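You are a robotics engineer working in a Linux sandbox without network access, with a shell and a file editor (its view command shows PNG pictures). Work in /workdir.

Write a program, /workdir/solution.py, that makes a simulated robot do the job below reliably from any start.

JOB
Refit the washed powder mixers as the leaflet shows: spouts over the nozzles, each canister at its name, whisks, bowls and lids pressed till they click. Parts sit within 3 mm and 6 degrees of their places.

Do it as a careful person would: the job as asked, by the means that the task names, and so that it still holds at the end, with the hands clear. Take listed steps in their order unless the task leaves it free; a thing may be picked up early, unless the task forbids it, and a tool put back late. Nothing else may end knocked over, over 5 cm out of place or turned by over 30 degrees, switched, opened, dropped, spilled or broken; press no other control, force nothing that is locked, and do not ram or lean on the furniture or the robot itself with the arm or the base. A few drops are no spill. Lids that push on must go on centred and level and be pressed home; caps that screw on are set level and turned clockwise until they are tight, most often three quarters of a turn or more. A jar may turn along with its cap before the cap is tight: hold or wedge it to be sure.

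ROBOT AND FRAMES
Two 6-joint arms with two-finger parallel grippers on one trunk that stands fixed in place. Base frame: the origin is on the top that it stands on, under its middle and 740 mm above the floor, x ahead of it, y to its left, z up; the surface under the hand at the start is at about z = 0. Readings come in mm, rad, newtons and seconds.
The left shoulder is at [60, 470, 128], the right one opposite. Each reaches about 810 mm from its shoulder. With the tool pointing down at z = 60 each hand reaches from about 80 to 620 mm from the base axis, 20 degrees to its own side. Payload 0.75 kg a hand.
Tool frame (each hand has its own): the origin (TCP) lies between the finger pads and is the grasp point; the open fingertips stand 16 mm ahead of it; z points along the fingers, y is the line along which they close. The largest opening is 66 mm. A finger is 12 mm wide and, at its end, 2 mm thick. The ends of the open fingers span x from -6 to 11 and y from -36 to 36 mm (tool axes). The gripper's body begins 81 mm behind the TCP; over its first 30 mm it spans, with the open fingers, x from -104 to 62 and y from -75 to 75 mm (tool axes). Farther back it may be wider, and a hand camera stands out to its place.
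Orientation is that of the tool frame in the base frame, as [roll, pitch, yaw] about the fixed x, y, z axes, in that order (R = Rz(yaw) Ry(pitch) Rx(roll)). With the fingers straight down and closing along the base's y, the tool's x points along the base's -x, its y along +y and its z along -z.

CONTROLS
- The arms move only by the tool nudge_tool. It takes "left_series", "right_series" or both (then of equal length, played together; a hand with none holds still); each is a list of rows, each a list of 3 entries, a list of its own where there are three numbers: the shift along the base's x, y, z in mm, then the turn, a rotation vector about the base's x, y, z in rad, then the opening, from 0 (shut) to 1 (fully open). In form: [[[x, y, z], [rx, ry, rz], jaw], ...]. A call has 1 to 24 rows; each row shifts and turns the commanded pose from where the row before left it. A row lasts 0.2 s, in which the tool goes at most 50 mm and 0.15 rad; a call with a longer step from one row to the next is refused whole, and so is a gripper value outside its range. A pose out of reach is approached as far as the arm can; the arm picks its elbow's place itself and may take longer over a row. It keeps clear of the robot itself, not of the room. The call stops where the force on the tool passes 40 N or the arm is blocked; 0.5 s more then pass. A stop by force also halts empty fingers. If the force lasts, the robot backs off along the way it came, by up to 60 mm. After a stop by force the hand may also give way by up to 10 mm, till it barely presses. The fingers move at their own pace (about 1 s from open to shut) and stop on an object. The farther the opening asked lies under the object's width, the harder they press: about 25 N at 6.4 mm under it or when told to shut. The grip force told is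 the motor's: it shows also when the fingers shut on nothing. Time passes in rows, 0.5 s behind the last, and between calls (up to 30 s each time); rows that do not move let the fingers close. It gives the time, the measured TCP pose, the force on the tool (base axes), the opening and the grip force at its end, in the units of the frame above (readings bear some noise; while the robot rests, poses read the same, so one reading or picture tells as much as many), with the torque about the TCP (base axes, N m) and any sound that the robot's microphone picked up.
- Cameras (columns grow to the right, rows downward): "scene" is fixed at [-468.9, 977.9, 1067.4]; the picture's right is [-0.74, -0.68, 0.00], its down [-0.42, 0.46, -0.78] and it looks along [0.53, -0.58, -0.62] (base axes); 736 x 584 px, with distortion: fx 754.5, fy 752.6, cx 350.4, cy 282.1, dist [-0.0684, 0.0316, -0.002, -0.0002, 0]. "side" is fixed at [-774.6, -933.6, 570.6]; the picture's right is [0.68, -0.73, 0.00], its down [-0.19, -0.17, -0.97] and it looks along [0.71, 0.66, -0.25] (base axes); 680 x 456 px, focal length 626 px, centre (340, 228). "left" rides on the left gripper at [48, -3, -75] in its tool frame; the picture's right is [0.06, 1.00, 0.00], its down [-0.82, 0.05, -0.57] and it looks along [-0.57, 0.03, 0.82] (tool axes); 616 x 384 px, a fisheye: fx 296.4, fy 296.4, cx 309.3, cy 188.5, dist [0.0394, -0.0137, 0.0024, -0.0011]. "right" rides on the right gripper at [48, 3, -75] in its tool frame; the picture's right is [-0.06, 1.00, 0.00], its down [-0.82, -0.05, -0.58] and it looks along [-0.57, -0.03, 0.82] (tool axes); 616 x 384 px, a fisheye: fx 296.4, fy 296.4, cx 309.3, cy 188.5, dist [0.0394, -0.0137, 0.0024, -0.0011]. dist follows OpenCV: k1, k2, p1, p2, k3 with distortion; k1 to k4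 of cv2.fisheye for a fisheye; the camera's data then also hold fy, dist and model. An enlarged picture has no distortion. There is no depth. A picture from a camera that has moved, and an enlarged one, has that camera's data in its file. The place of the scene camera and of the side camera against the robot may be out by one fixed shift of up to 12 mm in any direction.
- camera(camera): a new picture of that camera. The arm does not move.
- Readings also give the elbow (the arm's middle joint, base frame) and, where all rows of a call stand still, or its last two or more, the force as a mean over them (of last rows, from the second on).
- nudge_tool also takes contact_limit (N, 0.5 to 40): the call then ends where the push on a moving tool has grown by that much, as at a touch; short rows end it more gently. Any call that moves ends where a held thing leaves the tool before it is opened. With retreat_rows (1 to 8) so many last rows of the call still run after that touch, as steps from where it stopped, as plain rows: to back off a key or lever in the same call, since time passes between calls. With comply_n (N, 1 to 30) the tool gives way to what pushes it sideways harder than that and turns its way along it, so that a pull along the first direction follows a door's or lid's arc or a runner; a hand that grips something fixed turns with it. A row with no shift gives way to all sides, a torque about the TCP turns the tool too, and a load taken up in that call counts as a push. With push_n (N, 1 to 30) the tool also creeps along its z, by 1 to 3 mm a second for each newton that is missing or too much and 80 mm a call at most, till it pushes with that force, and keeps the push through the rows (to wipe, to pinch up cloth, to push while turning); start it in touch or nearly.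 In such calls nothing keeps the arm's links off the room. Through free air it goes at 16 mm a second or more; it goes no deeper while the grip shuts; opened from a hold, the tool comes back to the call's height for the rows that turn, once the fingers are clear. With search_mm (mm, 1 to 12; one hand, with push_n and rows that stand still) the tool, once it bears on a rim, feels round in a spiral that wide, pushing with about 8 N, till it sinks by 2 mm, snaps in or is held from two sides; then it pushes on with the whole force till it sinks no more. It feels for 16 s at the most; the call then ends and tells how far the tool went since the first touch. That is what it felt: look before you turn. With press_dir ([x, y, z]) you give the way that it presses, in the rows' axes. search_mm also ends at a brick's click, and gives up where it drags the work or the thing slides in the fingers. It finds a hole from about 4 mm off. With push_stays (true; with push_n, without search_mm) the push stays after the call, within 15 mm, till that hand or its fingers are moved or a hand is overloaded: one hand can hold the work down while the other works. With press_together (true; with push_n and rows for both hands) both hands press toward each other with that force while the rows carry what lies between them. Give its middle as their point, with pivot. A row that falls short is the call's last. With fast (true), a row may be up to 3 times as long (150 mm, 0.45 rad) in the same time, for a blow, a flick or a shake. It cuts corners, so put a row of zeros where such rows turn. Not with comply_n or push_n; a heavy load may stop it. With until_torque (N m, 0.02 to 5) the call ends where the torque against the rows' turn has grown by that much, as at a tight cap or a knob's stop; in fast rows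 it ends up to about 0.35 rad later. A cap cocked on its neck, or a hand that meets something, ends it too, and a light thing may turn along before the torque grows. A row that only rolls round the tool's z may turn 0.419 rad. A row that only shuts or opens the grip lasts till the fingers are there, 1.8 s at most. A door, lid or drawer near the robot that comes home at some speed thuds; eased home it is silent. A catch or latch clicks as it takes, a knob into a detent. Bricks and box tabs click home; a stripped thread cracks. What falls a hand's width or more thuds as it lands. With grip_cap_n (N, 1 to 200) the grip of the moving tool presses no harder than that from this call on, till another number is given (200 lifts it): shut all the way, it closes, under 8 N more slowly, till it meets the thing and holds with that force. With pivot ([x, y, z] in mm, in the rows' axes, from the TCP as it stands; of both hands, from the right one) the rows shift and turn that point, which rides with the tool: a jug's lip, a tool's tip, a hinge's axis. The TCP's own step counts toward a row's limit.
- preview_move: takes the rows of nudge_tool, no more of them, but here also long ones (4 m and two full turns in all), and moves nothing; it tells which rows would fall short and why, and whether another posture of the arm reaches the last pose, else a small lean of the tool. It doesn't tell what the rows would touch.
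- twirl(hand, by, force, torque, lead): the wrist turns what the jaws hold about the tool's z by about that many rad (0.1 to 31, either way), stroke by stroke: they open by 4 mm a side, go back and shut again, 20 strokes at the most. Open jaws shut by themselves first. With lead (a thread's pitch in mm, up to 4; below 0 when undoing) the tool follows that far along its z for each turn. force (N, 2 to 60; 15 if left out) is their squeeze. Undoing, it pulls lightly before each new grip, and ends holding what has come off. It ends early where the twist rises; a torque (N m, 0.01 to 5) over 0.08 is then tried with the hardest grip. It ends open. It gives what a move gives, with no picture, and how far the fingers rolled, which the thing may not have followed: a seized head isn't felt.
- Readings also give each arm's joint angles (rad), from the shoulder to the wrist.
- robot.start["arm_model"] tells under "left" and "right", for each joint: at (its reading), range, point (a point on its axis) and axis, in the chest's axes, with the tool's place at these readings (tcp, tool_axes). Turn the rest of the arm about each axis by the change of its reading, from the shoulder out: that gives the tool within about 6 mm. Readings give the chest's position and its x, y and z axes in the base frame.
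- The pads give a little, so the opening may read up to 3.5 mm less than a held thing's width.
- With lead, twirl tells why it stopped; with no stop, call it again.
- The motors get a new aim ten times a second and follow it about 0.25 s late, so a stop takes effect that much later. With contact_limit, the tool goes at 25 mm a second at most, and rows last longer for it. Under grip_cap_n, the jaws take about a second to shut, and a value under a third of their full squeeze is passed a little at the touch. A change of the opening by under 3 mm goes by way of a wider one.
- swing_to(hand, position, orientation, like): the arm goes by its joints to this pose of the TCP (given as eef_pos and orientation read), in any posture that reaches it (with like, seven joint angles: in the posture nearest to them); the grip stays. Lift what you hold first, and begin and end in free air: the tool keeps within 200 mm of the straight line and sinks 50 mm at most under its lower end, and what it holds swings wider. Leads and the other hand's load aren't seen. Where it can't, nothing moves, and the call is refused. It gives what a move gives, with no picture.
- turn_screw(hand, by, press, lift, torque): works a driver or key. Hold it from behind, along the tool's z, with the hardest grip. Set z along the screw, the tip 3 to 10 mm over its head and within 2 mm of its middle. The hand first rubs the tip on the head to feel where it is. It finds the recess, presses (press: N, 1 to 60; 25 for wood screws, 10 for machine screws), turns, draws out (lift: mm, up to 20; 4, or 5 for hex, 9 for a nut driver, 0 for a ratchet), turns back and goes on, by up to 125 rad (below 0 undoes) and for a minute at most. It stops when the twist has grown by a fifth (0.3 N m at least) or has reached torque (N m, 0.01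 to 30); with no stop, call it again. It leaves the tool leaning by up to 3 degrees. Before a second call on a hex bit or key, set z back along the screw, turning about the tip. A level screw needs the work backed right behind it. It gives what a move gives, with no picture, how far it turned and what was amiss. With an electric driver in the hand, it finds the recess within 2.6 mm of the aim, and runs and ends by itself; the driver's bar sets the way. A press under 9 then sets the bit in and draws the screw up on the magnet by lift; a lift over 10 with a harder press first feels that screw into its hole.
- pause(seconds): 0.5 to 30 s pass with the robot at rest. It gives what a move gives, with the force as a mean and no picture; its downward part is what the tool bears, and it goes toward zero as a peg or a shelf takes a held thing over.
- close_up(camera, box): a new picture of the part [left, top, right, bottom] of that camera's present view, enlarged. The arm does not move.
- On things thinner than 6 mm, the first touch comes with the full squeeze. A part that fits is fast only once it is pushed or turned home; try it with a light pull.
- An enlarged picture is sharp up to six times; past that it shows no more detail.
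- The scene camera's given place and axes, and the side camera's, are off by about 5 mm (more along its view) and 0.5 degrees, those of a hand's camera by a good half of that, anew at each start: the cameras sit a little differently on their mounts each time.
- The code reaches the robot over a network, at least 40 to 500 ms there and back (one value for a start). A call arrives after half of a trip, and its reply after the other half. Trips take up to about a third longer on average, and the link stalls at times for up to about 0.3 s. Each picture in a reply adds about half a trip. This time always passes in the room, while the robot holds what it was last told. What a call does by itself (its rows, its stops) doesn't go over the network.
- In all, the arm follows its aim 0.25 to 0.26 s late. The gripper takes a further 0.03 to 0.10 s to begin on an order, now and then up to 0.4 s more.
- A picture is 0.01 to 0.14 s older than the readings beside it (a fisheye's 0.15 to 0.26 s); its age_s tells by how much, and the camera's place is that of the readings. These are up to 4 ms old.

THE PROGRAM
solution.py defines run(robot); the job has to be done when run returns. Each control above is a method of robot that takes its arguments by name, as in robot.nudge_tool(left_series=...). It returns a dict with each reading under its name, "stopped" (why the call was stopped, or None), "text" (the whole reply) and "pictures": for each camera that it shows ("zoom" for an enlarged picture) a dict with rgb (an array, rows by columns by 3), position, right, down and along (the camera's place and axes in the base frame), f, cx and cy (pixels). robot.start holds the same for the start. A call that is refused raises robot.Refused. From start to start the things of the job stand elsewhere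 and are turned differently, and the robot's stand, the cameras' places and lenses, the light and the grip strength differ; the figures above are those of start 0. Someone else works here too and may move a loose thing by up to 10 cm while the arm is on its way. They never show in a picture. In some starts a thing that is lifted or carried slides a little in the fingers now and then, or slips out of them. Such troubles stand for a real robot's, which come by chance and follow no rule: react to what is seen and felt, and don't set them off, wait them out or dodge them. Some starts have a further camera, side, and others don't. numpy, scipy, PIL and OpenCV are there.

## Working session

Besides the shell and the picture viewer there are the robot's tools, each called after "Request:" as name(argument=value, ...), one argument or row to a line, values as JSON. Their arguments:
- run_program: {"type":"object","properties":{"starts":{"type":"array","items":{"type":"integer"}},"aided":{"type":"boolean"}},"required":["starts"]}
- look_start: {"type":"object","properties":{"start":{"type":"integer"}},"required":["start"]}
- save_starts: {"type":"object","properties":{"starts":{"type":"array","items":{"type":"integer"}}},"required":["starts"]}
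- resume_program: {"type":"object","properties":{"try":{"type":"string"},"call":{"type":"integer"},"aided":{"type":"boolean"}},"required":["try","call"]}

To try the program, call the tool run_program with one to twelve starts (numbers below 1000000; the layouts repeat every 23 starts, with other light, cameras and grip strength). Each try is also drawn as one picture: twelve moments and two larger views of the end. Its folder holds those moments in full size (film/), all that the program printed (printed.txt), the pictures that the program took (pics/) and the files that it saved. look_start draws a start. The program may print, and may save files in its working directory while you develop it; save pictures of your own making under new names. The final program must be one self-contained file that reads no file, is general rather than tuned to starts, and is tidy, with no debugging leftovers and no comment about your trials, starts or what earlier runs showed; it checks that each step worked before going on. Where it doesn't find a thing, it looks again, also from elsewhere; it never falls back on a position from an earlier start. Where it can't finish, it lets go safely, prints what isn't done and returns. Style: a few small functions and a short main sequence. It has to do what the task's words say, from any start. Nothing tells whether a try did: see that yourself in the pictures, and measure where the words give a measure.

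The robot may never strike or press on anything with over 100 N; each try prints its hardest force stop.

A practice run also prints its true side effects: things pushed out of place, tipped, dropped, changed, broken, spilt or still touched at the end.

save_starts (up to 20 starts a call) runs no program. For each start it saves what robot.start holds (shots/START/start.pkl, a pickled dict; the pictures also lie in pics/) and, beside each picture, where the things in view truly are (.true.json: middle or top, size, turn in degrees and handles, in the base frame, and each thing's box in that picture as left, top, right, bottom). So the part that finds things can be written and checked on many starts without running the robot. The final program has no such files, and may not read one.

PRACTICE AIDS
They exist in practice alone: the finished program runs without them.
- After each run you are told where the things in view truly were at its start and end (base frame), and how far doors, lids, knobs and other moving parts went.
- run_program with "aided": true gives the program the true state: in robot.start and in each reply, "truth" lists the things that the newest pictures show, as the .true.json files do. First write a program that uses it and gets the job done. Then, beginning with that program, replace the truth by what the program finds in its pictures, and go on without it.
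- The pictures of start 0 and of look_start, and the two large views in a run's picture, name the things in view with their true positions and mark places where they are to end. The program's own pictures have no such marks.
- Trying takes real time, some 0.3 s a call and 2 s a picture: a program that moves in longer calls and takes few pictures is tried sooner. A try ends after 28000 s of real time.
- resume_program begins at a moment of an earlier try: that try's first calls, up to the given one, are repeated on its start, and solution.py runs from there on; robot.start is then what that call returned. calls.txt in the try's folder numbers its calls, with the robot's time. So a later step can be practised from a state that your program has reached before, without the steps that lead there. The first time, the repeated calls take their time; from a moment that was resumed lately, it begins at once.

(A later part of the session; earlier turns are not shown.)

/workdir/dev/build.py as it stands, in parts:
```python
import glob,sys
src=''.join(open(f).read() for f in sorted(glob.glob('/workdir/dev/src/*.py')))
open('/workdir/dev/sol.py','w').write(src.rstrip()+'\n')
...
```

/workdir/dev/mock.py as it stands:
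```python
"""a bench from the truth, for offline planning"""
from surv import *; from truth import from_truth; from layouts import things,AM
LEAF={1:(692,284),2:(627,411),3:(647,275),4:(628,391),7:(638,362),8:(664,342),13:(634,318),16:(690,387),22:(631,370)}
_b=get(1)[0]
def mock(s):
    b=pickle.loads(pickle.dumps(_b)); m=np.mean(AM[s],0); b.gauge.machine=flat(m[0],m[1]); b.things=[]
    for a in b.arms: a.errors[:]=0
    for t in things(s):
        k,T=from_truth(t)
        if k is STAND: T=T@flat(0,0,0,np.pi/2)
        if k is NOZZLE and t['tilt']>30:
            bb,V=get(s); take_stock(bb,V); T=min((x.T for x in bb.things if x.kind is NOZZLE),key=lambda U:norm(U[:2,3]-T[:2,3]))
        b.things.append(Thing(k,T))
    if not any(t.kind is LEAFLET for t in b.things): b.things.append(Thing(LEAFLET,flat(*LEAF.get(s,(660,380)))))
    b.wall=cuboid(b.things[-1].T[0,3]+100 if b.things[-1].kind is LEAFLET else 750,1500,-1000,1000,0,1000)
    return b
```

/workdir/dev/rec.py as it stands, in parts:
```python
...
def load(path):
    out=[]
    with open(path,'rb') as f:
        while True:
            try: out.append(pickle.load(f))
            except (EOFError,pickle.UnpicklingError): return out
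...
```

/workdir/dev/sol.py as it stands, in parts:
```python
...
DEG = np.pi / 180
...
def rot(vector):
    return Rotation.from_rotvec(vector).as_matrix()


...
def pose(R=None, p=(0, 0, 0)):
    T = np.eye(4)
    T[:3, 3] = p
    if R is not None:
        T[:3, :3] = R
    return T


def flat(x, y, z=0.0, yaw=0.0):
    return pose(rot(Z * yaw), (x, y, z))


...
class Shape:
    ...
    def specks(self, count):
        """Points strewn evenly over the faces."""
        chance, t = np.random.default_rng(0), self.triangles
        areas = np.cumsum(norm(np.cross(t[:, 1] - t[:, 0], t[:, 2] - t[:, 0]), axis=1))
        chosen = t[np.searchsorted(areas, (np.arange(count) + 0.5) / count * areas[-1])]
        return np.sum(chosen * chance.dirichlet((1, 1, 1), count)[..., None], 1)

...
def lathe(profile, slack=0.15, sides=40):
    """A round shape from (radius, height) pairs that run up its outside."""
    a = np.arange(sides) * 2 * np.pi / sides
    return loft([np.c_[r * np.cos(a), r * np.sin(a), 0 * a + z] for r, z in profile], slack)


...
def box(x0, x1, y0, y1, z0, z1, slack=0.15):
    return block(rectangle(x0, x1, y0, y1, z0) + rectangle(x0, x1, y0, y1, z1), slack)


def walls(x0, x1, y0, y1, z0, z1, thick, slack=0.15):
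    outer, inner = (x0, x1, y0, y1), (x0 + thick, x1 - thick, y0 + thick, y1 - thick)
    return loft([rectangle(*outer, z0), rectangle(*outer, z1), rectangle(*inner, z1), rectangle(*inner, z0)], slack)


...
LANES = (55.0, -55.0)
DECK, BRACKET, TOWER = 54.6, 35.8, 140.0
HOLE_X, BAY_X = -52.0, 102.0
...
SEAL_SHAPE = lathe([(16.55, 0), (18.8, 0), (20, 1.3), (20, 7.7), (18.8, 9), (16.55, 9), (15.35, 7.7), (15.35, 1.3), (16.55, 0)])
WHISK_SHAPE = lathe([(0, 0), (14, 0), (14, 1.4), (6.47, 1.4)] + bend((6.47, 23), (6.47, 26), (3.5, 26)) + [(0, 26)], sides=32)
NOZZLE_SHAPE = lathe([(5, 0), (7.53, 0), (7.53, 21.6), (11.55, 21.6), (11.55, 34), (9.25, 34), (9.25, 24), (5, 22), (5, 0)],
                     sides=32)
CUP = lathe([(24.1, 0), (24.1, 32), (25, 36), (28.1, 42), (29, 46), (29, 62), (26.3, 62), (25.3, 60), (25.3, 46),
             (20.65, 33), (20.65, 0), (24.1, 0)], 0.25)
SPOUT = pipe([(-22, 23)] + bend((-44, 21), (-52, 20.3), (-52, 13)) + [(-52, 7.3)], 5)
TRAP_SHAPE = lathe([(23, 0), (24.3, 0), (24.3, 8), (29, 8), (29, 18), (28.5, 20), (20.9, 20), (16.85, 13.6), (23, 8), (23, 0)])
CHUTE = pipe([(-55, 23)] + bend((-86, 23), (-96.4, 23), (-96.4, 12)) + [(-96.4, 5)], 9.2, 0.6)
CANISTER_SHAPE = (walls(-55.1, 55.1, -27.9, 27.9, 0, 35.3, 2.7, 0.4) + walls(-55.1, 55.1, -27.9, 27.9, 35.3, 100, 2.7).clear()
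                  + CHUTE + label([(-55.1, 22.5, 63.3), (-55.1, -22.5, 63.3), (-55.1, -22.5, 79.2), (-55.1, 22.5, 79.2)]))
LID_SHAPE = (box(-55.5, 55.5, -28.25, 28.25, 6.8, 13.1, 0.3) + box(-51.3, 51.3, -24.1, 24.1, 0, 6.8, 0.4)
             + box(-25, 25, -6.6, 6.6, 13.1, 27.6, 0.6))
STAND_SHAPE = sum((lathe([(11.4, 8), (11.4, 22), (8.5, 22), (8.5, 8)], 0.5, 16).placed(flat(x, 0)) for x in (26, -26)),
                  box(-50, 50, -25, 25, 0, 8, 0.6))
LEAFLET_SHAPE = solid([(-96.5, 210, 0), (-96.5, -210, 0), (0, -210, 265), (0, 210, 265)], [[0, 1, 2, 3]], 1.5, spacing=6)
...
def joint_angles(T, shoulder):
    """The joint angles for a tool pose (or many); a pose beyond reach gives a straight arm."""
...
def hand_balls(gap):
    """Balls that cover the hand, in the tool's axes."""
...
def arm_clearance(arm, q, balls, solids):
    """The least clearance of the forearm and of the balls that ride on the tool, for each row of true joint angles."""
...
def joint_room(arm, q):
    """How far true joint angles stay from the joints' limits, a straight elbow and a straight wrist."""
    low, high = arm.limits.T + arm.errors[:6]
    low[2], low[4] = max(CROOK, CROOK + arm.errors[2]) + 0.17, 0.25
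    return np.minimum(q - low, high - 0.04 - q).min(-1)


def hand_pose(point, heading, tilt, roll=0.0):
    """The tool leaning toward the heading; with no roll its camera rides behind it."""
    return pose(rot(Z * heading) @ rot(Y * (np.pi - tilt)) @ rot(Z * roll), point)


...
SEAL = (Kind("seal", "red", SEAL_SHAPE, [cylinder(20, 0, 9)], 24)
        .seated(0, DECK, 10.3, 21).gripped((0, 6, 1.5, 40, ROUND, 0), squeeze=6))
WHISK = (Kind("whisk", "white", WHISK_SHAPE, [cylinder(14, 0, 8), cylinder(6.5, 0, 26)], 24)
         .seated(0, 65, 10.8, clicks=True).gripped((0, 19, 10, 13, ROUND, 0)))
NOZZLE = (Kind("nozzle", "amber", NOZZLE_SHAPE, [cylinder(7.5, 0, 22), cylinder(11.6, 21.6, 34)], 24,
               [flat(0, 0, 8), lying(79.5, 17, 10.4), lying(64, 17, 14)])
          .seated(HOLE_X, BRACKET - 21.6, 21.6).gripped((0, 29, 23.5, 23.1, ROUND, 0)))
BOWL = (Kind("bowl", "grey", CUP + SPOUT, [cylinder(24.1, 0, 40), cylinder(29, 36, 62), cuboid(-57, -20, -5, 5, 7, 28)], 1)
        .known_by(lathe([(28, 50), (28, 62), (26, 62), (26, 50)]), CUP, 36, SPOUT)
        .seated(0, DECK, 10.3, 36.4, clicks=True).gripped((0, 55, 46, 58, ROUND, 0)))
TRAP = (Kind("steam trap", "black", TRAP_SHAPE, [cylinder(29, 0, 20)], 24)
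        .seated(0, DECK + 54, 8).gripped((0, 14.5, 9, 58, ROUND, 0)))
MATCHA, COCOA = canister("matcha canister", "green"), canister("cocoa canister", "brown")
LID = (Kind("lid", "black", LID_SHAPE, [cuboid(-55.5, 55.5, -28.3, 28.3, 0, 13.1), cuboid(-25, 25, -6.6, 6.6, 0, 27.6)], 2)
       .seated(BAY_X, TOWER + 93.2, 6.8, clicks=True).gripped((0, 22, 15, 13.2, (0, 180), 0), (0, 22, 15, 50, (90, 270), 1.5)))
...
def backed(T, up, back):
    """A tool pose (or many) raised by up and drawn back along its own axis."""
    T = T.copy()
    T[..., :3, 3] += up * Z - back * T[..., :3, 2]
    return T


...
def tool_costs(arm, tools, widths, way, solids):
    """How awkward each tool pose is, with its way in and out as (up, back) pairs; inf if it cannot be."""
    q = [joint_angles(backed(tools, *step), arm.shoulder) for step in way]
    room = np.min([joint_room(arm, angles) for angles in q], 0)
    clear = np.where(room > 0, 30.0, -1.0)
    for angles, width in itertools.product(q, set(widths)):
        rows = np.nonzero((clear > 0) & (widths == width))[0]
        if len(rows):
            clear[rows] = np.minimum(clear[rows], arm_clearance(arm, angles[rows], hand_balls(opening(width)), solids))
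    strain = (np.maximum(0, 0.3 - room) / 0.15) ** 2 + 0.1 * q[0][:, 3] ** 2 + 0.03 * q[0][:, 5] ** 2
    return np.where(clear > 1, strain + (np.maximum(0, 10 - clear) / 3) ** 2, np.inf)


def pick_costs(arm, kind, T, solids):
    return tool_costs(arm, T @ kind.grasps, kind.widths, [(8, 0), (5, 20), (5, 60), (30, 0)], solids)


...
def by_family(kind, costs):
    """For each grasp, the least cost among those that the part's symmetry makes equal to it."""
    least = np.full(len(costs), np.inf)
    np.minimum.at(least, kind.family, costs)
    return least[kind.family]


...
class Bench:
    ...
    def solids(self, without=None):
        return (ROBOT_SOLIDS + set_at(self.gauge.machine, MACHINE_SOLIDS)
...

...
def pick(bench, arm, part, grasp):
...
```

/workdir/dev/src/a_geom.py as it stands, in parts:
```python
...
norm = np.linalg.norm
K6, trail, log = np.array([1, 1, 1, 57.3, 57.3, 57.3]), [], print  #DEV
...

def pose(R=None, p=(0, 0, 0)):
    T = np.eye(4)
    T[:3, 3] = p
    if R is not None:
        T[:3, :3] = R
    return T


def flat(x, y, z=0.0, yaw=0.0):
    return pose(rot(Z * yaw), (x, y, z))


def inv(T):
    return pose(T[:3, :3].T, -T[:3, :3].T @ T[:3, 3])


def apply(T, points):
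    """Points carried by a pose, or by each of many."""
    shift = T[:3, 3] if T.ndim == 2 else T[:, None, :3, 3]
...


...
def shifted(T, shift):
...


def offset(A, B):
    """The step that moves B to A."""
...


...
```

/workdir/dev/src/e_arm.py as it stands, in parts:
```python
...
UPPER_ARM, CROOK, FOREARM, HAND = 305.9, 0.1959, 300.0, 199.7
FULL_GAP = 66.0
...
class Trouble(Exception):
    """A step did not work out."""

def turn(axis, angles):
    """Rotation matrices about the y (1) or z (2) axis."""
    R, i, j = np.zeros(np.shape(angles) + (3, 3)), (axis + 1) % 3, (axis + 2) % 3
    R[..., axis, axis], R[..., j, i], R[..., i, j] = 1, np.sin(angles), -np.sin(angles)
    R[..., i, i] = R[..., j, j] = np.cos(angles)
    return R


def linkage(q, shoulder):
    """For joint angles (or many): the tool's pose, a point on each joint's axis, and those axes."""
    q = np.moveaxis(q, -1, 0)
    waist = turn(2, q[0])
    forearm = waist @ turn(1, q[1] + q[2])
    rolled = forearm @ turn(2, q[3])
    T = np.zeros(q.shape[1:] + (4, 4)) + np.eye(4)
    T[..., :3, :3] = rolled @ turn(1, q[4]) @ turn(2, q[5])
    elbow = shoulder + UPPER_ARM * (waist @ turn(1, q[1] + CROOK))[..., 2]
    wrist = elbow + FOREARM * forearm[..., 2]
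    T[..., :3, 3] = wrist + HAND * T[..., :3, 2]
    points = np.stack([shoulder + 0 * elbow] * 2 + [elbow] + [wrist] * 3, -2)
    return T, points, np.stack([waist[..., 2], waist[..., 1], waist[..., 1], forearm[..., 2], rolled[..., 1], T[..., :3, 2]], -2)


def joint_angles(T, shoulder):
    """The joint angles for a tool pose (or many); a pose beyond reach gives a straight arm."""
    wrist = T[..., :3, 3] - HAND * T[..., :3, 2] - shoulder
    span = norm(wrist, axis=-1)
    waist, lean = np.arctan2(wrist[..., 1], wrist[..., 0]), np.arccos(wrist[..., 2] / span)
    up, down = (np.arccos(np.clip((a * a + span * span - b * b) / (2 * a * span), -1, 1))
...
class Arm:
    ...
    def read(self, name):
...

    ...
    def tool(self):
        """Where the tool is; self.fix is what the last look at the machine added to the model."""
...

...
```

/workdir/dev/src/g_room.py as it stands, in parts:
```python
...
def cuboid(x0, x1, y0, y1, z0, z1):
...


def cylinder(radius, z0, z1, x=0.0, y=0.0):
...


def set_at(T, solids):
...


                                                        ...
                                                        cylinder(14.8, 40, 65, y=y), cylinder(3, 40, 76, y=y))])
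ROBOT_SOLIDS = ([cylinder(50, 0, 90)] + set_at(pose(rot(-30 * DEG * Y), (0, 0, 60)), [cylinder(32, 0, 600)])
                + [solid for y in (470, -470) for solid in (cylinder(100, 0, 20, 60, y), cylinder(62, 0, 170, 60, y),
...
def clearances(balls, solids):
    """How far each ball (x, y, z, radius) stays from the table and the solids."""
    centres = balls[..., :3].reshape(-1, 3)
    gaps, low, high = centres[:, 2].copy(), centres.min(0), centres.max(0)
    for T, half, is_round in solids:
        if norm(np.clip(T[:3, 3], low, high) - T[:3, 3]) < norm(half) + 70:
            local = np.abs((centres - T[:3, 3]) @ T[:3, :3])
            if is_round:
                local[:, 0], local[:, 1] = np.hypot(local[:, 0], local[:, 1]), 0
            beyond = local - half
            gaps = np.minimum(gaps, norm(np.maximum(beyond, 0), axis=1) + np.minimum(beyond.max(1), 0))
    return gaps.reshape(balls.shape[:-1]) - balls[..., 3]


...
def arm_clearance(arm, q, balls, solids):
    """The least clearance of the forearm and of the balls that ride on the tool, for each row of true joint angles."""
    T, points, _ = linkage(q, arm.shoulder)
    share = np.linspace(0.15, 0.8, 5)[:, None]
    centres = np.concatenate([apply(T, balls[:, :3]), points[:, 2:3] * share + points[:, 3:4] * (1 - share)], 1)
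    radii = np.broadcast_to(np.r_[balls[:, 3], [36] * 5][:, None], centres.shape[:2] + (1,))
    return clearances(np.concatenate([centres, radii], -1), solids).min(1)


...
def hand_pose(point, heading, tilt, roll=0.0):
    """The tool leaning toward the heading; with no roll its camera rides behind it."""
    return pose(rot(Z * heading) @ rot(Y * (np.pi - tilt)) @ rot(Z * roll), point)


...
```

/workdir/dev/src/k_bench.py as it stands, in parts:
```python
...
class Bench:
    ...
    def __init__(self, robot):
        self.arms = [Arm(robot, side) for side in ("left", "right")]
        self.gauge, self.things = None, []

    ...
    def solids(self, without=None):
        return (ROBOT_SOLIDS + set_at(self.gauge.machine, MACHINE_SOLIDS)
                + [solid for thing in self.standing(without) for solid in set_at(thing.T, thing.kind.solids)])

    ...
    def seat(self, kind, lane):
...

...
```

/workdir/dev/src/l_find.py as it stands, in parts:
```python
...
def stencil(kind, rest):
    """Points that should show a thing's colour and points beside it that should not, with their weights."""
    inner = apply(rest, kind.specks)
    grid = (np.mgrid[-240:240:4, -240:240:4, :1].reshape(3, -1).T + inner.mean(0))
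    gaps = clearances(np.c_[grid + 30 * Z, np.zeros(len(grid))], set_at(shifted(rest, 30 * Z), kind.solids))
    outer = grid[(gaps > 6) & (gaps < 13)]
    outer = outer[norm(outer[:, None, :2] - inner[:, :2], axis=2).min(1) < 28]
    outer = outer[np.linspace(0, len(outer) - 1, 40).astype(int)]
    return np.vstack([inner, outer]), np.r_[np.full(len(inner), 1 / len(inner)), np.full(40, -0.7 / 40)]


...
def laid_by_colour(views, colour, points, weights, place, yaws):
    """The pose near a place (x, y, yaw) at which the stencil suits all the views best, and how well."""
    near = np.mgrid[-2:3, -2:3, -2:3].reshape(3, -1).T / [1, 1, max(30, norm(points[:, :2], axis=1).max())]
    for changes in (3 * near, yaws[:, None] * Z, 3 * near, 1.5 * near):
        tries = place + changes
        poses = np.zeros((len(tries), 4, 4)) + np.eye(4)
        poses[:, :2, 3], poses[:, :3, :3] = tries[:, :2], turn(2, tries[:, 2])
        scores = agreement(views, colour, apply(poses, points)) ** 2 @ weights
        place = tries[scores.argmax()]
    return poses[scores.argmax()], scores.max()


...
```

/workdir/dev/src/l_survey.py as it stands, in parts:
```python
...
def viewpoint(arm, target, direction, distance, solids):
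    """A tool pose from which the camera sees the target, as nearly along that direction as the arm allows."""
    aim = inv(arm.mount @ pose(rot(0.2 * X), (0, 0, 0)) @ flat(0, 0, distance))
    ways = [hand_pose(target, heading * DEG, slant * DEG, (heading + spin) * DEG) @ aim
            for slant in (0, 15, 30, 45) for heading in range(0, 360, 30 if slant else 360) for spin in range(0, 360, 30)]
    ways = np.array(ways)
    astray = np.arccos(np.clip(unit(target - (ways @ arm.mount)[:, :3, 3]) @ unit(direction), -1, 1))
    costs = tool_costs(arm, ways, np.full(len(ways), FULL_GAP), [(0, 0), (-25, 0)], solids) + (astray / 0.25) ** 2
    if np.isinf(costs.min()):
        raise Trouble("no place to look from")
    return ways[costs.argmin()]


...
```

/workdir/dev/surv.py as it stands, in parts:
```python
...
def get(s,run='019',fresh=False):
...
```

```bash
cd /workdir; cat > dev/t11.py <<'E'
from mock import *
for s,k in ((3,TRAP),(6,TRAP),(8,SEAL),(19,TRAP),(16,TRAP)):
    b=mock(s); order=(SEAL,WHISK,NOZZLE,BOWL,TRAP,MATCHA,COCOA,LID)
    b.things=[t for t in b.things if t.kind not in order[:order.index(k)]]
    def cost(p,so): return np.array([pick_costs(a,k,p.T,so)+k.dislike for a in b.arms]).min()
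    p=max([t for t in b.things if t.kind is k],key=lambda p:cost(p,b.solids(p))); so=b.solids(p)+[b.wall]
    r,h,w={TRAP:(23,6,12),SEAL:(17.7,3,4.7)}[k]
    print(s,k.name)
    for y in (r,-r,0):
      print('  y',y,end=': ')
      for cross in (-40,-30,-20,-10,0,10,20,30,40):
        C=[(hd,l) for hd in range(0,360,5) for l in range(-60,61,5)]
        G=np.array([flat(*p.T[:2,3],h)@pose(rot(Z*hd*DEG))@flat(0,y)@pose(rot(X*cross*DEG))@hand_pose((0,0,0),0,l*DEG)@flat(-3.5,0,-15.9) for hd,l in C])
        best=(-99,)
        for a in b.arms:
            q=joint_angles(G,a.shoulder); ok=np.nonzero(joint_room(a,q)>0)[0]
            if not len(ok): continue
            B=hand_balls(w+12 if y else 0); B=B[B[:,2]<-25]
            c=arm_clearance(a,q[ok],B,so); i=c.argmax(); best=max(best,(round(c[i]),a.side[0],*C[ok[i]]))
        print('%d%s%d/%d'%best if len(best)>1 else '-',end='  ')
      print()
E
python3 dev/t11.py
```

```text
3 steam trap
  y 23: 2r225/-30  7r235/-35  4r245/-40  3r255/-40  3r265/-40  3r275/-45  2r285/-45  7r300/-35  8r330/-15  
  y -23: -9r240/-35  -3r110/55  6r105/50  5r95/55  5r90/55  7r80/50  9r75/50  16r40/25  11r20/10  
  y 0: 3r240/-40  -3r240/-35  -4r110/55  -3r105/55  -5r95/60  -3r90/55  -2r295/-45  5r310/-35  12r40/25  
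6 steam trap
  y 23: 5l10/20  3l5/20  3l355/25  1l65/-15  7l355/5  7l320/5  1l335/10  1l155/-20  6l160/-20  
  y -23: 2l75/-20  -2l105/-45  7l350/5  8l330/5  7l250/25  3l160/-20  5l170/-15  5l165/-25  7l180/-20  
  y 0: -3l350/30  9l85/-35  3l95/-40  9l355/0  8l325/5  4l255/25  2l150/-20  8l160/-20  4l165/-25  
8 seal
  y 17.7: -3l80/-30  4l80/-25  -1l50/5  -4l340/35  5l355/20  5l335/20  3l265/10  -2l155/-35  -4l155/-40  
  y -17.7: -5l85/-25  -5l75/-10  3l85/-5  5l345/20  3l335/20  -1l250/20  -4l165/-35  -5l175/-25  -4l175/-30  
  y 0: 3l80/-25  -4l90/-30  -3l345/35  5l340/25  7l340/20  3l265/15  -2l160/-25  -2l160/-35  -5l170/-30  
19 steam trap
  y 23: 7r205/-20  13r220/-25  17r235/-30  13l290/45  12l280/50  13l270/50  14r285/-35  13r305/-20  13r350/0  
  y -23: 7l35/-10  5r115/45  15r105/40  18r95/45  21r85/45  18r75/45  23r30/20  20r15/10  13r0/0  
  y 0: 15l335/20  13r240/-35  10r110/50  9r105/45  12r95/50  9r85/50  12r295/-40  21r320/-20  19r15/10  
16 steam trap
  y 23: 1l340/40  13l345/25  21l350/10  29l325/20  27l280/40  25l270/35  21l255/30  11l240/35  7r20/25  
  y -23: 13l15/0  20l10/5  14l330/20  16l100/-25  20l110/-30  17l110/-35  21r30/30  16r20/25  13r350/0  
  y 0: 15l345/20  25l350/10  27l325/20  20l280/40  19l270/40  20l255/40  18l115/-35  18r30/30  17r325/-10  
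```

```bash
cd /workdir; grep -E "PART|RELAY|over|down|push|search|open|see " runs/018*/log.txt | cut -c1-135 | grep -v "see .* call.*XX" | sed -n '12,75p'
```

```text
  see seal call 60 sup 0.91 401 [-0.2 -0.2 -0.0 -0.0 -0.0 0.0]
   over [0.3 -0.3 11.2 0.1 0.1 -0.1] F [-2.2 3.8 -0.2] gap 38.8 None 
   down [-0.6 0.5 1.4 -0.0 0.2 0.0] F [-0.1 -1.5 3.1] gap 38.8 None 
   push4 [-0.5 0.4 1.3 -0.1 0.1 0.0] F [0.4 -2.3 7.6] gap 38.8 None 
   open [-1.1 0.6 1.0 -0.0 0.3 0.1] F [0.7 -1.4 1.1] gap 58.1 None 
  see seal call 80 sup 0.86 350 [-0.6 0.2 0.8 -0.1 0.3 1.4]
PART whisk 55.0 left cost 0.1 lean 10 call 80
  see whisk call 82 sup 0.79 137 [2.7 -1.6 1.4 -0.4 -0.3 0.4]
  see whisk call 88 sup 0.00 138 [-0.0 0.0 -0.0 -0.0 -0.0 0.0]
   over [0.2 0.3 16.5 0.2 -0.4 -0.1] F [1.4 -1.1 -2.5] gap 0.0 None 
   down [-0.2 1.5 1.0 0.6 -0.3 0.1] F [0.3 -0.2 9.4] gap 0.0 None 
   push5 [-0.2 1.5 1.0 0.5 -0.4 0.0] F [1.0 -0.9 6.9] gap 0.0 None 
   push12 [-0.1 1.5 1.0 0.3 -0.6 0.0] F [-1.7 3.7 14.1] gap 0.0 None 
   push20 [-0.2 1.4 0.9 -0.2 -1.0 -0.0] F [-4.6 7.4 22.9] gap 0.0 None 
   push30 [-0.1 1.3 0.9 -0.4 -1.4 -0.0] F [-8.4 11.1 32.5] gap 0.0 None 
   open [-2.2 19.0 0.6 2.6 0.7 0.9] F [-4.5 12.2 10.4] gap 28.0 None 
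  see whisk call 113 sup 0.42 118 [-0.8 1.0 -0.3 -0.2 0.4 -0.5]
PART whisk -55.0 left cost 0.1 lean 10 call 113
  see whisk call 115 sup 0.77 137 [2.3 -1.4 1.2 -0.1 -0.4 -1.1]
  see whisk call 117 sup 0.82 138 [-0.0 0.0 -0.2 -0.1 -0.1 -0.1]
   over [0.4 0.2 16.5 -0.3 -0.8 -0.1] F [-0.1 -1.1 1.7] gap 11.5 None 
   down [0.0 0.2 6.0 -0.2 -0.7 -0.1] F [-1.0 -0.7 10.6] gap 11.5 None 
   push5 [0.0 0.2 6.0 -0.2 -0.7 -0.1] F [-2.6 2.5 5.6] gap 11.5 None 
   push12 [-0.3 0.1 2.6 -0.4 -0.7 -0.1] F [-2.1 1.6 15.3] gap 11.5 None snap
   open [-0.4 0.1 2.7 -0.3 -0.6 -0.1] F [-0.6 0.4 0.0] gap 30.4 None 
  see whisk call 131 sup 0.84 137 [0.0 0.2 1.7 0.5 0.8 -0.0]
PART nozzle 55.0 left cost 0.6 lean 0 call 131
  see nozzle call 133 sup 0.68 154 [2.5 -1.5 0.8 -0.1 -0.4 -0.2]
  see nozzle call 135 sup 0.73 156 [-0.2 -0.1 0.3 -0.4 -0.0 -0.3]
   over [-0.2 -0.6 25.4 -0.2 0.3 0.0] F [-1.7 1.9 -0.5] gap 21.7 None 
   down [-0.3 -0.4 1.6 -0.7 0.1 -0.0] F [0.8 -0.2 2.1] gap 21.7 None 
   push4 [0.1 -1.3 -1.0 -0.8 -0.0 -0.0] F [0.2 -1.4 7.6] gap 21.3 None 
   open [-1.1 1.3 -1.0 -0.2 0.4 -0.0] F [-1.0 1.4 0.2] gap 41.6 None 
  see nozzle call 153 sup 0.74 138 [-0.1 0.0 -0.5 -0.2 -0.1 -0.0]
PART nozzle -55.0 right cost 0.6 lean 0 call 153
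  see nozzle call 157 sup 0.70 155 [4.1 -1.3 0.7 -0.3 0.1 0.1]
  see nozzle call 159 sup 0.68 156 [0.4 0.3 0.8 -0.4 0.3 -0.6]
   over [0.2 0.2 25.1 0.0 -0.8 0.3] F [-0.2 -1.2 -1.7] gap 21.3 None 
   down [2.9 4.5 20.4 2.1 -1.9 0.4] F [-1.3 -3.9 18.2] gap 21.3 None 
   push4 [2.4 3.4 20.4 1.6 -1.7 0.4] F [0.0 -1.6 4.9] gap 21.3 None 
   search [-0.7 -0.3 -0.7 0.9 -0.8 0.6] F [0.3 1.3 3.7] gap 21.3 stopped in row 6 (right hand): it sank and bears again, or is held fro
   open [0.6 1.4 -0.1 1.3 -1.2 0.7] F [0.3 -0.1 -0.6] gap 41.3 None 
  see nozzle call 179 sup 0.71 125 [-0.5 -0.4 -0.6 0.1 -0.0 -0.4]
RELAY bowl inf 0.02899423874607038 [150.0 -60.0 0.0] -90.00000000000001 right
  see bowl call 182 sup 0.75 318 [4.8 0.4 -0.0 0.5 -0.9 -0.1]
  see bowl call 185 sup 0.68 297 [0.7 0.0 0.3 0.1 0.1 -1.4]
   set down [-0.9 0.6 -0.3 0.4 0.4 -0.1] F [1.1 1.1 6.1] gap 56.7 None 
   open [-0.4 -1.5 -0.5 0.1 0.5 -0.1] F [0.2 0.1 -1.0] gap 66.1 None 
PART bowl 55.0 left cost 0.0 lean 0 call 198
  see bowl call 201 sup 0.73 341 [-2.2 -2.1 -1.6 -0.4 0.1 1.1]
  see bowl call 204 sup 0.69 326 [0.4 -0.6 -0.6 -0.3 -0.1 -0.0]
   over [0.1 -1.3 14.1 -0.6 0.2 -0.2] F [-0.9 0.0 0.3] gap 57.0 None 
   down [-0.1 0.6 1.8 -0.5 0.2 -0.1] F [1.0 -0.1 1.6] gap 57.0 None 
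   push5 [-0.0 -0.6 -0.5 -0.8 0.1 -0.1] F [-0.2 -2.2 7.8] gap 57.0 None snap
   open [-0.4 -0.1 -0.5 -0.6 0.2 -0.2] F [0.4 -0.6 0.3] gap 66.1 None 
  see bowl call 222 sup 0.73 276 [-0.2 -0.0 -1.3 -0.0 0.4 -0.2]
PART bowl -55.0 right cost 0.0 lean 0 call 222
  see bowl call 225 sup 0.78 344 [5.8 0.9 0.6 0.3 -0.8 0.1]
  see bowl call 227 sup 0.75 332 [0.9 -0.3 -0.6 -0.2 -0.3 0.2]
   over [0.1 0.4 16.2 0.1 -0.3 -0.4] F [-4.1 -8.0 -2.1] gap 57.0 None 
   down [0.1 0.8 1.2 0.3 -0.4 -0.2] F [3.8 7.0 3.8] gap 57.0 None 
   push5 [0.1 0.2 0.2 0.5 -0.5 -0.1] F [2.8 5.7 5.9] gap 57.0 None snap
   open [0.0 0.2 0.2 0.5 -0.5 -0.1] F [1.0 1.7 0.6] gap 66.1 None 
  see bowl call 242 sup 0.71 280 [-0.6 0.0 -1.0 0.0 0.5 0.0]
```

```bash
cd /workdir; cp -r dev/src dev/src_v1; python3 - <<'E'
def sub(p,*pairs):
    p='dev/src/'+p; s=open(p).read()
    for a,b in zip(pairs[::2],pairs[1::2]):
        assert a in s,(p,a[:60]); s=s.replace(a,b)
    open(p,'w').write(s)
sub('a_geom.py','''def pose(R=None, p=(0, 0, 0)):
    T = np.eye(4)
    T[:3, 3] = p
    if R is not None:
        T[:3, :3] = R
    return T


def flat(x, y, z=0.0, yaw=0.0):
    return pose(rot(Z * yaw), (x, y, z))


def inv(T):
    return pose(T[:3, :3].T, -T[:3, :3].T @ T[:3, 3])
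''','''def turn(axis, angles):
    """Rotation matrices about the x (0), y (1) or z (2) axis."""
    R, i, j = np.zeros(np.shape(angles) + (3, 3)), (axis + 1) % 3, (axis + 2) % 3
    R[..., axis, axis], R[..., j, i], R[..., i, j] = 1, np.sin(angles), -np.sin(angles)
    R[..., i, i] = R[..., j, j] = np.cos(angles)
    return R


def pose(R, p=(0, 0, 0)):
    """A pose, or many, as 4 x 4 matrices."""
    T = np.zeros(np.broadcast(R[..., 0], p).shape[:-1] + (4, 4))
    T[..., :3, :3], T[..., :3, 3], T[..., 3, 3] = R, p, 1
    return T


def flat(x, y, z=0.0, yaw=0.0):
    return pose(turn(2, yaw), np.stack(np.broadcast_arrays(x, y, z), -1))


def inv(T):
    R = np.swapaxes(T[..., :3, :3], -1, -2)
    return pose(R, -(R @ T[..., :3, 3:])[..., 0])


def grid(*ranges):
    """Every combination of the values, as one array for each range."""
    return np.reshape(np.meshgrid(*ranges, indexing="ij"), (len(ranges), -1))
''')
sub('e_arm.py','''def turn(axis, angles):
    """Rotation matrices about the y (1) or z (2) axis."""
    R, i, j = np.zeros(np.shape(angles) + (3, 3)), (axis + 1) % 3, (axis + 2) % 3
    R[..., axis, axis], R[..., j, i], R[..., i, j] = 1, np.sin(angles), -np.sin(angles)
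    R[..., i, i] = R[..., j, j] = np.cos(angles)
    return R


''','','''    T = np.zeros(q.shape[1:] + (4, 4)) + np.eye(4)
    T[..., :3, :3] = rolled @ turn(1, q[4]) @ turn(2, q[5])
''','''    hand = rolled @ turn(1, q[4]) @ turn(2, q[5])
''','''    T[..., :3, 3] = wrist + HAND * T[..., :3, 2]
    points = np.stack([shoulder + 0 * elbow] * 2 + [elbow] + [wrist] * 3, -2)
    return T, points, np.stack([waist[..., 2], waist[..., 1], waist[..., 1], forearm[..., 2], rolled[..., 1], T[..., :3, 2]], -2)
''','''    points = np.stack([shoulder + 0 * elbow] * 2 + [elbow] + [wrist] * 3, -2)
    axes = np.stack([waist[..., 2], waist[..., 1], waist[..., 1], forearm[..., 2], rolled[..., 1], hand[..., 2]], -2)
    return pose(hand, wrist + HAND * hand[..., 2]), points, axes
''')
sub('g_room.py','''ROBOT_SOLIDS = (''','''TABLE_TOP = cuboid(-2000, 2000, -2000, 2000, -400, 0)
ROBOT_SOLIDS = (''','''    """How far each ball (x, y, z, radius) stays from the table and the solids."""''','''    """How far each ball (x, y, z, radius) stays from the solids; far ones are left out."""''',
'''    gaps, low, high = centres[:, 2].copy(), centres.min(0), centres.max(0)
''','''    gaps, low, high = np.full(len(centres), 100.0), centres.min(0), centres.max(0)
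''','''    return clearances(np.concatenate([centres, radii], -1), solids).min(1)
''','''    return clearances(np.concatenate([centres, radii], -1), solids + [TABLE_TOP]).min(1)
''','''    return pose(rot(Z * heading) @ rot(Y * (np.pi - tilt)) @ rot(Z * roll), point)''','''    return pose(turn(2, heading) @ turn(1, np.pi - tilt) @ turn(2, roll), point)''')
sub('l_find.py','''    grid = (np.mgrid[-240:240:4, -240:240:4, :1].reshape(3, -1).T + inner.mean(0))
    gaps = clearances(np.c_[grid + 30 * Z, np.zeros(len(grid))], set_at(shifted(rest, 30 * Z), kind.solids))
    outer = grid[(gaps > 6) & (gaps < 13)]
''','''    outer = grid(range(-240, 240, 4), range(-240, 240, 4), [0], [0]).T + np.r_[inner.mean(0), 0]
    outer = outer[np.abs(clearances(outer, set_at(rest, kind.solids)) - 9.5) < 3.5, :3]
''','''    near = np.mgrid[-2:3, -2:3, -2:3].reshape(3, -1).T / [1''','''    near = grid(*[range(-2, 3)] * 3).T / [1''','''        poses = np.zeros((len(tries), 4, 4)) + np.eye(4)
        poses[:, :2, 3], poses[:, :3, :3] = tries[:, :2], turn(2, tries[:, 2])
''','''        poses = flat(tries[:, 0], tries[:, 1], 0, tries[:, 2])
''')
sub('l_survey.py','''    ways = [hand_pose(target, heading * DEG, slant * DEG, (heading + spin) * DEG) @ aim
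            for slant in (0, 15, 30, 45) for heading in range(0, 360, 30 if slant else 360) for spin in range(0, 360, 30)]
    ways = np.array(ways)
''','''    slant, heading, spin = grid((0, 15, 30, 45), range(0, 360, 30), range(0, 360, 30)) * DEG
    ways = hand_pose(target, heading, slant, heading + spin) @ aim
''')
E
cat > dev/src/i_kinds.py <<'E'
# ------------------------------------------------------------ kinds of parts

class Grasps:
    """Tool poses, in a part's axes, that grip it.

    A grip tells where the fingers meet the part (x, sideways, height), how low they may go, the width there,
    how much that grip is disliked, and from which headings it can be taken.  The fingers may come askew by a tip
    or a twist, which the part follows as they shut, and steeply from above instead of along their own axis.
    """

    def __init__(self, grips, turns, leans, tips=(0,), twists=(0,), steeps=(0,)):
        rows = np.hstack([grid(*np.transpose([(n, *grip[:6])]), grip[6], leans, tips, twists, steeps)
                          for n, grip in enumerate(grips)])
        n, x, side, height, floor, self.width, dislike, heading, lean, tip, twist, self.steep = rows
        self.dislike = dislike + (lean / 35) ** 2 + (np.maximum(0, lean - 15) / 25) ** 2 + (tip / 15) ** 2 + (twist / 20) ** 2
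        self.family = np.unique(np.c_[n, lean, heading % (360 // turns)], axis=0, return_inverse=True)[1].ravel()
        lean, tip = lean * DEG, tip * DEG
        bite = (height - floor - 5 * np.abs(np.sin(lean)) - self.width / 2 * np.abs(np.sin(tip))) / np.cos(lean)
        spot = flat(x, 0, height, heading * DEG) @ flat(0, side)
        hand = pose(turn(1, np.pi - lean)) @ flat(-3.5, 0, np.minimum(bite, 14) - 15.9)
        self.held, self.open = spot @ hand, spot @ pose(turn(2, twist * DEG) @ turn(0, tip)) @ hand


class Kind:
    """What is known of a thing: its colour, looks and bulk, how many turns leave it the same, and how it may lie."""

    def __init__(self, name, colour, shape, solids, turns, rests=()):
        self.name, self.colour, self.shape, self.solids, self.turns = name, colour, shape, solids, turns
        self.rests, self.size = [np.eye(4), *rests], np.ptp(shape.edges[:, :2], axis=0)
        self.known_by(shape, shape, turns)

    def known_by(self, coloured, body, body_turns, spout=None):
        """The faces that show its colour, and its body, which so many turns leave the same but for the spout."""
        self.specks, self.body, self.body_turns, self.spout = coloured.specks(60), body, body_turns, spout
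        return self

    def seated(self, x, z, depth, over=0.0, clicks=False):
        """Its seat in a lane, how deep it goes into that, and from what height it has to come down."""
        self.seat, self.depth, self.hover, self.clicks = (x, z), depth, max(over, depth) + 16, clicks
        return self

    def gripped(self, *grips, rough=(), squeeze=25.0, **askew):
        """The grips that can seat it, and rough ones that only serve to get it out of a tight spot."""
        self.grasps, self.squeeze = Grasps(grips, self.turns, range(-60, 61, 10)), squeeze
        self.rough = Grasps(rough or grips, self.turns, range(-55, 56, 5), steeps=(0, 1), **askew)
        return self


def lying(degrees, middle, height):
    """A part tipped over by so many degrees, with the point that far up its axis at that height."""
    return pose(rot(Y * degrees * DEG), Z * height) @ flat(0, 0, -middle)


def canister(name, colour):
    return (Kind(name, colour, CANISTER_SHAPE, [cuboid(-55.1, 55.1, -27.9, 27.9, 0, 100), cuboid(-106, -55, -9.2, 9.2, 5, 32)], 1)
            .known_by(walls(-55.1, 55.1, -27.9, 27.9, 0, 35, 0.1), box(-55.1, 55.1, -27.9, 27.9, 0, 100), 2, CHUTE)
            .seated(BAY_X, TOWER, 7.9).gripped(*[(x, 0, 86, 70, 55.8, d, (0, 180)) for x, d in ((-8, 0), (-25, 1.5), (10, 1.5))]))


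ROUND, FINELY = range(0, 360, 15), np.arange(0, 360, 7.5)
SEAL = (Kind("seal", "red", SEAL_SHAPE, [cylinder(20, 0, 9)], 24).seated(0, DECK, 10.3, 21)
        .gripped((0, 0, 6, 1.5, 40, 0, ROUND), squeeze=6, tips=(-10, 0, 10),
                 rough=[(0, side, 6, 1.5, 4.7, 0, FINELY) for side in (17.7, -17.7)]))
WHISK = (Kind("whisk", "white", WHISK_SHAPE, [cylinder(14, 0, 8), cylinder(6.5, 0, 26)], 24).seated(0, 66.3, 9.5, clicks=True)
         .gripped((0, 0, 19, 10, 13, 0, ROUND), tips=range(-20, 21, 10), rough=[(0, 0, 20, 11, 13, 0, FINELY)]))
NOZZLE = (Kind("nozzle", "amber", NOZZLE_SHAPE, [cylinder(7.5, 0, 22), cylinder(11.6, 21.6, 34)], 24,
               [flat(0, 0, 8), lying(79.5, 17, 10.4), lying(64, 17, 14)])
          .seated(HOLE_X, BRACKET - 21.6, 21.6).gripped((0, 0, 29, 23.5, 23.1, 0, ROUND), twists=(0, 5, 10)))
BOWL = (Kind("bowl", "grey", CUP + SPOUT, [cylinder(24.1, 0, 40), cylinder(29, 36, 62), cuboid(-57, -20, -5, 5, 7, 28)], 1)
        .known_by(lathe([(28, 50), (28, 62), (26, 62), (26, 50)]), CUP, 36, SPOUT).seated(0, DECK, 10.3, 36.4, clicks=True)
        .gripped((0, 0, 55, 46, 58, 0, ROUND), rough=[(0, side, 55, 47, 3.7, 0, ROUND) for side in (27.1, -27.1)]))
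TRAP = (Kind("steam trap", "black", TRAP_SHAPE, [cylinder(29, 0, 20)], 24).seated(0, DECK + 54, 8)
        .gripped((0, 0, 14.5, 9, 58, 0, ROUND), tips=range(-30, 31, 10),
                 rough=[(0, side, 13.5, 5, 12.2, 0, FINELY) for side in (22.9, -22.9)]))
MATCHA, COCOA = canister("matcha canister", "green"), canister("cocoa canister", "brown")
LID = (Kind("lid", "black", LID_SHAPE, [cuboid(-55.5, 55.5, -28.3, 28.3, 0, 13.1), cuboid(-25, 25, -6.6, 6.6, 0, 27.6)], 2)
       .seated(BAY_X, TOWER + 93.2, 6.8, clicks=True)
       .gripped((0, 0, 22, 15, 13.2, 0, (0, 180)), (0, 0, 22, 15, 50, 1.5, (90, 270)), tips=(-10, 0, 10), twists=range(-30, 31, 10),
                rough=[(x, 0, 22, 15, 13.2, abs(x) / 30, (0, 180)) for x in (-15, 0, 15)]))
STAND = Kind("nozzle stand", "blue", STAND_SHAPE,
             [cuboid(-50, 50, -25, 25, 0, 8), cylinder(11.5, 0, 22, 26), cylinder(11.5, 0, 22, -26)], 2)
LEAFLET = Kind("leaflet", "white", LEAFLET_SHAPE,
               [cuboid(0, 97, -212, 212, 0, 265)] + set_at(pose(rot(20 * DEG * Y), (-96.5, 0, 0)), [cuboid(-2, 90, -212, 212, 0, 283)]), 1)
LEAFLET.specks = np.array([(-96.5 + z * 0.364, y, z) for y in range(-203, 204, 14) for z in (6, 16)])


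class Thing:
    """A part or a bystander.  lane is set once it is seated; in_hand and width while it is held."""

    def __init__(self, kind, T):
        self.kind, self.T, self.lane, self.in_hand, self.width = kind, T, None, None, None


E
cat > dev/src/j_plan.py <<'E'
# ---------------------------------------------------------- choosing grasps

def backed(T, up, back):
    """A tool pose (or many) raised by up and drawn back along its own axis."""
    T = T.copy()
    T[..., :3, 3] += np.multiply.outer(up, Z) - np.expand_dims(back, -1) * T[..., :3, 2]
    return T


def turned_ways(T, turns):
    return T @ flat(0, 0, 0, np.arange(turns) * 2 * np.pi / turns)


def opening(width):
    return min(FULL_GAP, width + 18)


def tool_costs(arm, tools, widths, way, solids):
    """How awkward each tool pose is, with its way in and out as (up, back) pairs; inf if it cannot be.
    At the pose itself the fingertips may come as near to things as they have to."""
    q = [joint_angles(backed(tools, *step), arm.shoulder) for step in [(0, 0)] + way]
    room, widths = np.min([joint_room(arm, angles) for angles in q], 0), np.broadcast_to(widths, len(tools))
    clear = np.where(room > 0, 30.0, -1.0)
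    for (step, angles), width in itertools.product(enumerate(q), set(widths)):
        rows, balls = np.nonzero((clear > 0) & (widths == width))[0], hand_balls(opening(width))
        if len(rows):
            clear[rows] = np.minimum(clear[rows], arm_clearance(arm, angles[rows], balls[balls[:, 2] < (99 if step else -25)], solids))
    strain = (np.maximum(0, 0.3 - room) / 0.15) ** 2 + 0.1 * q[0][:, 3] ** 2 + 0.03 * q[0][:, 5] ** 2
    return np.where(clear > 1, strain + (np.maximum(0, 10 - clear) / 2.5) ** 2, np.inf)


def approach(steep, distance):
    return 3 + distance / 30 + 0.6 * steep * distance, (1 - steep) * distance


def lift(steep, T):
    """Straight up out of a socket; from the table, the way that the hand came."""
    return (32, 0) if T[2, 3] > 4 and T[2, 2] > 0.9 else (14 + 20 * steep, 22 * (1 - steep))


def pick_costs(arm, grasps, T, solids):
    way = [(8, 0), approach(grasps.steep, 20), approach(grasps.steep, 60), lift(grasps.steep, T)]
    return grasps.dislike + tool_costs(arm, T @ grasps.open, grasps.width, way, solids)


def place_way(hover):
    return [(8, 0), (hover, 0), (15, 40)]


def place_costs(arm, kind, T, solids):
    """For each grasp, the least cost among those that the part's symmetry makes equal to it."""
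    grasps = kind.grasps
    least = np.full(len(grasps.held), np.inf)
    np.minimum.at(least, grasps.family, tool_costs(arm, T @ grasps.held, grasps.width, place_way(kind.hover), solids))
    return least[grasps.family]


class Pick:
    """The cheapest in a table of costs, which has a row for each arm and a column for each grasp."""

    def __init__(self, bench, part, grasps, costs):
        arm, n = np.unravel_index(np.argmin(costs), np.shape(costs))
        self.part, self.arm, self.cost = part, bench.arms[arm], np.min(costs)
        self.held, self.open, self.width, self.steep = grasps.held[n], grasps.open[n], grasps.width[n], grasps.steep[n]


def plan_pick(bench, part, seat=None):
    """How to pick a part up, and whether the hand can then take it to the seat."""
    kind, solids = part.kind, bench.solids(part)
    picks = np.array([pick_costs(arm, kind.grasps, part.T, solids) for arm in bench.arms])
    easiest = Pick(bench, part, kind.grasps, picks)
    if easiest.cost > 5:
        rough = Pick(bench, part, kind.rough, [3 + pick_costs(arm, kind.rough, part.T, solids) for arm in bench.arms])
        easiest = min(easiest, rough, key=lambda pick: pick.cost)
    if np.isinf(easiest.cost):
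        raise Trouble(f"no hand can get at the {kind.name}")
    if seat is not None:
        direct = Pick(bench, part, kind.grasps, picks + [place_costs(arm, kind, seat, solids) for arm in bench.arms])
        if direct.cost < easiest.cost + 4:
            return direct, True
    return easiest, False


def stopover(bench, arm, seat):
    """A free place on the table where the hand can set its load down, for a hand to take it on to the seat."""
    part, kind, solids = arm.load, arm.load.kind, bench.solids()
    x, y, yaw = grid(range(90, 480, 30), range(-330, 331, 30), np.array(ROUND) * DEG)
    places, rim = flat(x, y, 0, yaw), kind.shape.edges[::len(kind.shape.edges) // 40, :3]
    room = clearances(np.insert(apply(places, rim), 3, 0, axis=2), solids).min(1)

    def costs_at(arm, tool, width):
        costs = np.full(len(places), np.inf)
        costs[room > 15] = tool_costs(arm, places[room > 15] @ tool, width, place_way(35), solids)
        return costs.reshape(-1, kind.turns, 24 // kind.turns).min(1, keepdims=True).repeat(kind.turns, 1).ravel()

    grasps = kind.grasps
    onward = np.array([place_costs(other, kind, seat, solids) + grasps.dislike for other in bench.arms])
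    onward[:, np.setdiff1d(np.arange(len(grasps.held)), np.unique(grasps.family, return_index=True)[1])] = np.inf
    best = zip(*np.unravel_index(np.argsort(onward, axis=None)[:6], onward.shape))
    costs = np.min([onward[a, n] + costs_at(bench.arms[a], grasps.held[n], grasps.width[n]) for a, n in best], 0)
    costs = np.minimum(costs, 30) + costs_at(arm, inv(part.in_hand), part.width) + (np.maximum(0, 45 - room) / 15) ** 2
    if np.isinf(costs.min()):
        raise Trouble(f"no free place for the {kind.name}")
    log('  stopover cost %.1f' % costs.min())  #DEV
    return places[np.argmin(costs + norm(places[:, :3, 3] - arm.tool()[:3, 3], axis=1) / 600)]


E
python3 - <<'E'
p='/workdir/dev/src/k_bench.py'; s=open(p).read()
s=s.replace("self.gauge, self.things = None, []","self.gauge, self.things, self.wall = None, [], None")
s=s.replace("return (ROBOT_SOLIDS + set_at","return (ROBOT_SOLIDS + [self.wall] + set_at")
open(p,'w').write(s)
p='/workdir/dev/src/l_survey.py'; s=open(p).read()
s=s.replace("tool_costs(arm, ways, np.full(len(ways), FULL_GAP), [(0, 0), (-25, 0)], solids)","tool_costs(arm, ways, FULL_GAP, [(-25, 0)], solids)")
open(p,'w').write(s)
E
python3 dev/build.py; cat > dev/t9.py <<'E'
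from mock import *
import time,sol
sol.log=lambda *a: out.append(a[0].split()[-1])
for s in map(int,sys.argv[1].split(',')):
    b=mock(s); out=[]; t0=time.time()
    for k in (SEAL,WHISK,NOZZLE,BOWL,TRAP,MATCHA,COCOA,LID):
        P=sorted([t for t in b.things if t.kind is k],key=lambda t:-t.T[1,3]); L={MATCHA:[55],COCOA:[-55]}.get(k,LANES); out.append('|'+k.name[:2])
        for p,y in zip(P,L):
          for i in range(3):
            try: pk,ok=plan_pick(b,p,b.seat(k,y))
            except Trouble as e: out.append('FAIL'); break
            sk=offset(pk.open,pk.held)
            out.append('%s%.0f'%(pk.arm.side[0],pk.cost)+('' if np.any(np.all(np.isclose(k.grasps.open,pk.open),(1,2))) else '(R%.0f s%d)'%(norm(sk[3:])/DEG,pk.steep)))
            if ok: break
            p.in_hand=inv(pk.held); p.width=pk.width; pk.arm.load=p; p.T=stopover(b,pk.arm,b.seat(k,y)); p.in_hand=None; pk.arm.load=None; out.append('>(%.0f,%.0f)'%tuple(p.T[:2,3]))
          p.T=b.seat(k,y)
    print(s,'%.0fs'%(time.time()-t0),' '.join(out))
E
export OMP_NUM_THREADS=1 OPENBLAS_NUM_THREADS=1; time python3 -c "
import sys; sys.path.insert(0,'dev'); import sol"; (python3 dev/t9.py 0,1,2,3,4,5,6,7,8,9,10,11 > /tmp/a.txt &  python3 dev/t9.py 12,13,14,15,16,17,18,19,20,21,22 > /tmp/b.txt; wait); cat /tmp/a.txt /tmp/b.txt
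```

```text
Still running in the background as job /tmp/bash_jobs.1000/ce0c5db6cd82 (pid 4092).
real	0m1.091s
user	0m0.872s
sys	0m0.104s
```

```bash
cd /workdir; cat /tmp/a.txt /tmp/b.txt; ps aux | grep t9 | head -3; cat /tmp/bash_jobs.1000/ce0c5db6cd82/stderr
```

```text
12 30s |se l0 l1 |wh l0 l0 |no l0 r0 |bo r1 r0 |st l0 r0 |ma r0 0.4 >(150,-150) l0 |co l3 |li l1 r3
13 37s |se l0 r0 |wh l0 l0 |no l0 r0 |bo r0 0.1 >(120,-60) l0 r0 |st l0 l0 |ma r0 0.2 >(90,-90) l0 |co l1 |li l0 r3
14 34s |se l0 l0 |wh l0 l7 |no l0 r0 |bo r0 0.0 >(120,-60) l0 r0 |st l0 l0 |ma r0 0.3 >(90,-90) l0 |co l2 |li l0 r2
15 16s |se l0 r0 |wh l0 l1 |no r0 r0 |bo r0 r0 |st l0 r0 |ma r2 |co l0 0.2 >(150,120) r0 |li l3 r0
16 59s |se l0 r0 |wh l0 l0 |no l1 r16 |bo r0 0.0 >(150,-60) l0 r0 |st l0 l7 |ma r0 0.3 >(150,0) l0 |co l2 |li l0 r3
17 17s |se l1 r0 |wh l0 l1 |no r0 r0 |bo r0 r0 |st l0 r0 |ma r1 |co l0 0.3 >(150,120) r0 |li l2 r0
18 40s |se l0 l1 |wh l0 r0 |no r0 r0 |bo r0 r0 |st l0 r0 |ma r0 1.0 >(120,-180) l1 |co l0 0.9 >(120,150) r1 |li l1 r1
19 55s |se l0 l0 |wh l0 r0 |no r0 r0 |bo r0 r0 |st l0 r6(R10 s1) 0.0 >(450,-330) r0 |ma r0 0.9 >(120,-150) l1 |co l3 |li l1 r2
20 17s |se l0 r0 |wh l0 l0 |no l0 r0 |bo r1 r0 |st l0 l0 |ma r0 0.2 >(90,-90) l0 |co l2 |li l0 r2
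21 40s |se l0 r1 |wh l3(R10 s1) 0.1 >(300,330) l0 r0 |no l0 r0 |bo l2 r0 |st l0 l1 |ma r0 0.1 >(90,-120) l0 |co l1 |li l0 r2
22 63s |se l0 r0 |wh l0 l0 |no r0 r12 |bo r1 r0 |st l0 l0 |ma r0 1.3 >(90,-180) l1 |co l0 0.7 >(90,150) r0 |li l1 l3 1.1 >(150,180) r1
agent     4124  0.0  0.0   4320  2588 ?        S    19:50   0:00 grep t9

real	0m1.091s
user	0m0.872s
sys	0m0.104s
```

```bash
cd /workdir; sleep 45; cat /tmp/a.txt; pkill -INT -f t9.py; sleep 2; cat /tmp/a.txt | tail -3; tail -12 /tmp/bash_jobs.1000/ce0c5db6cd82/stderr
```

```text
real	0m1.091s
user	0m0.872s
sys	0m0.104s
```

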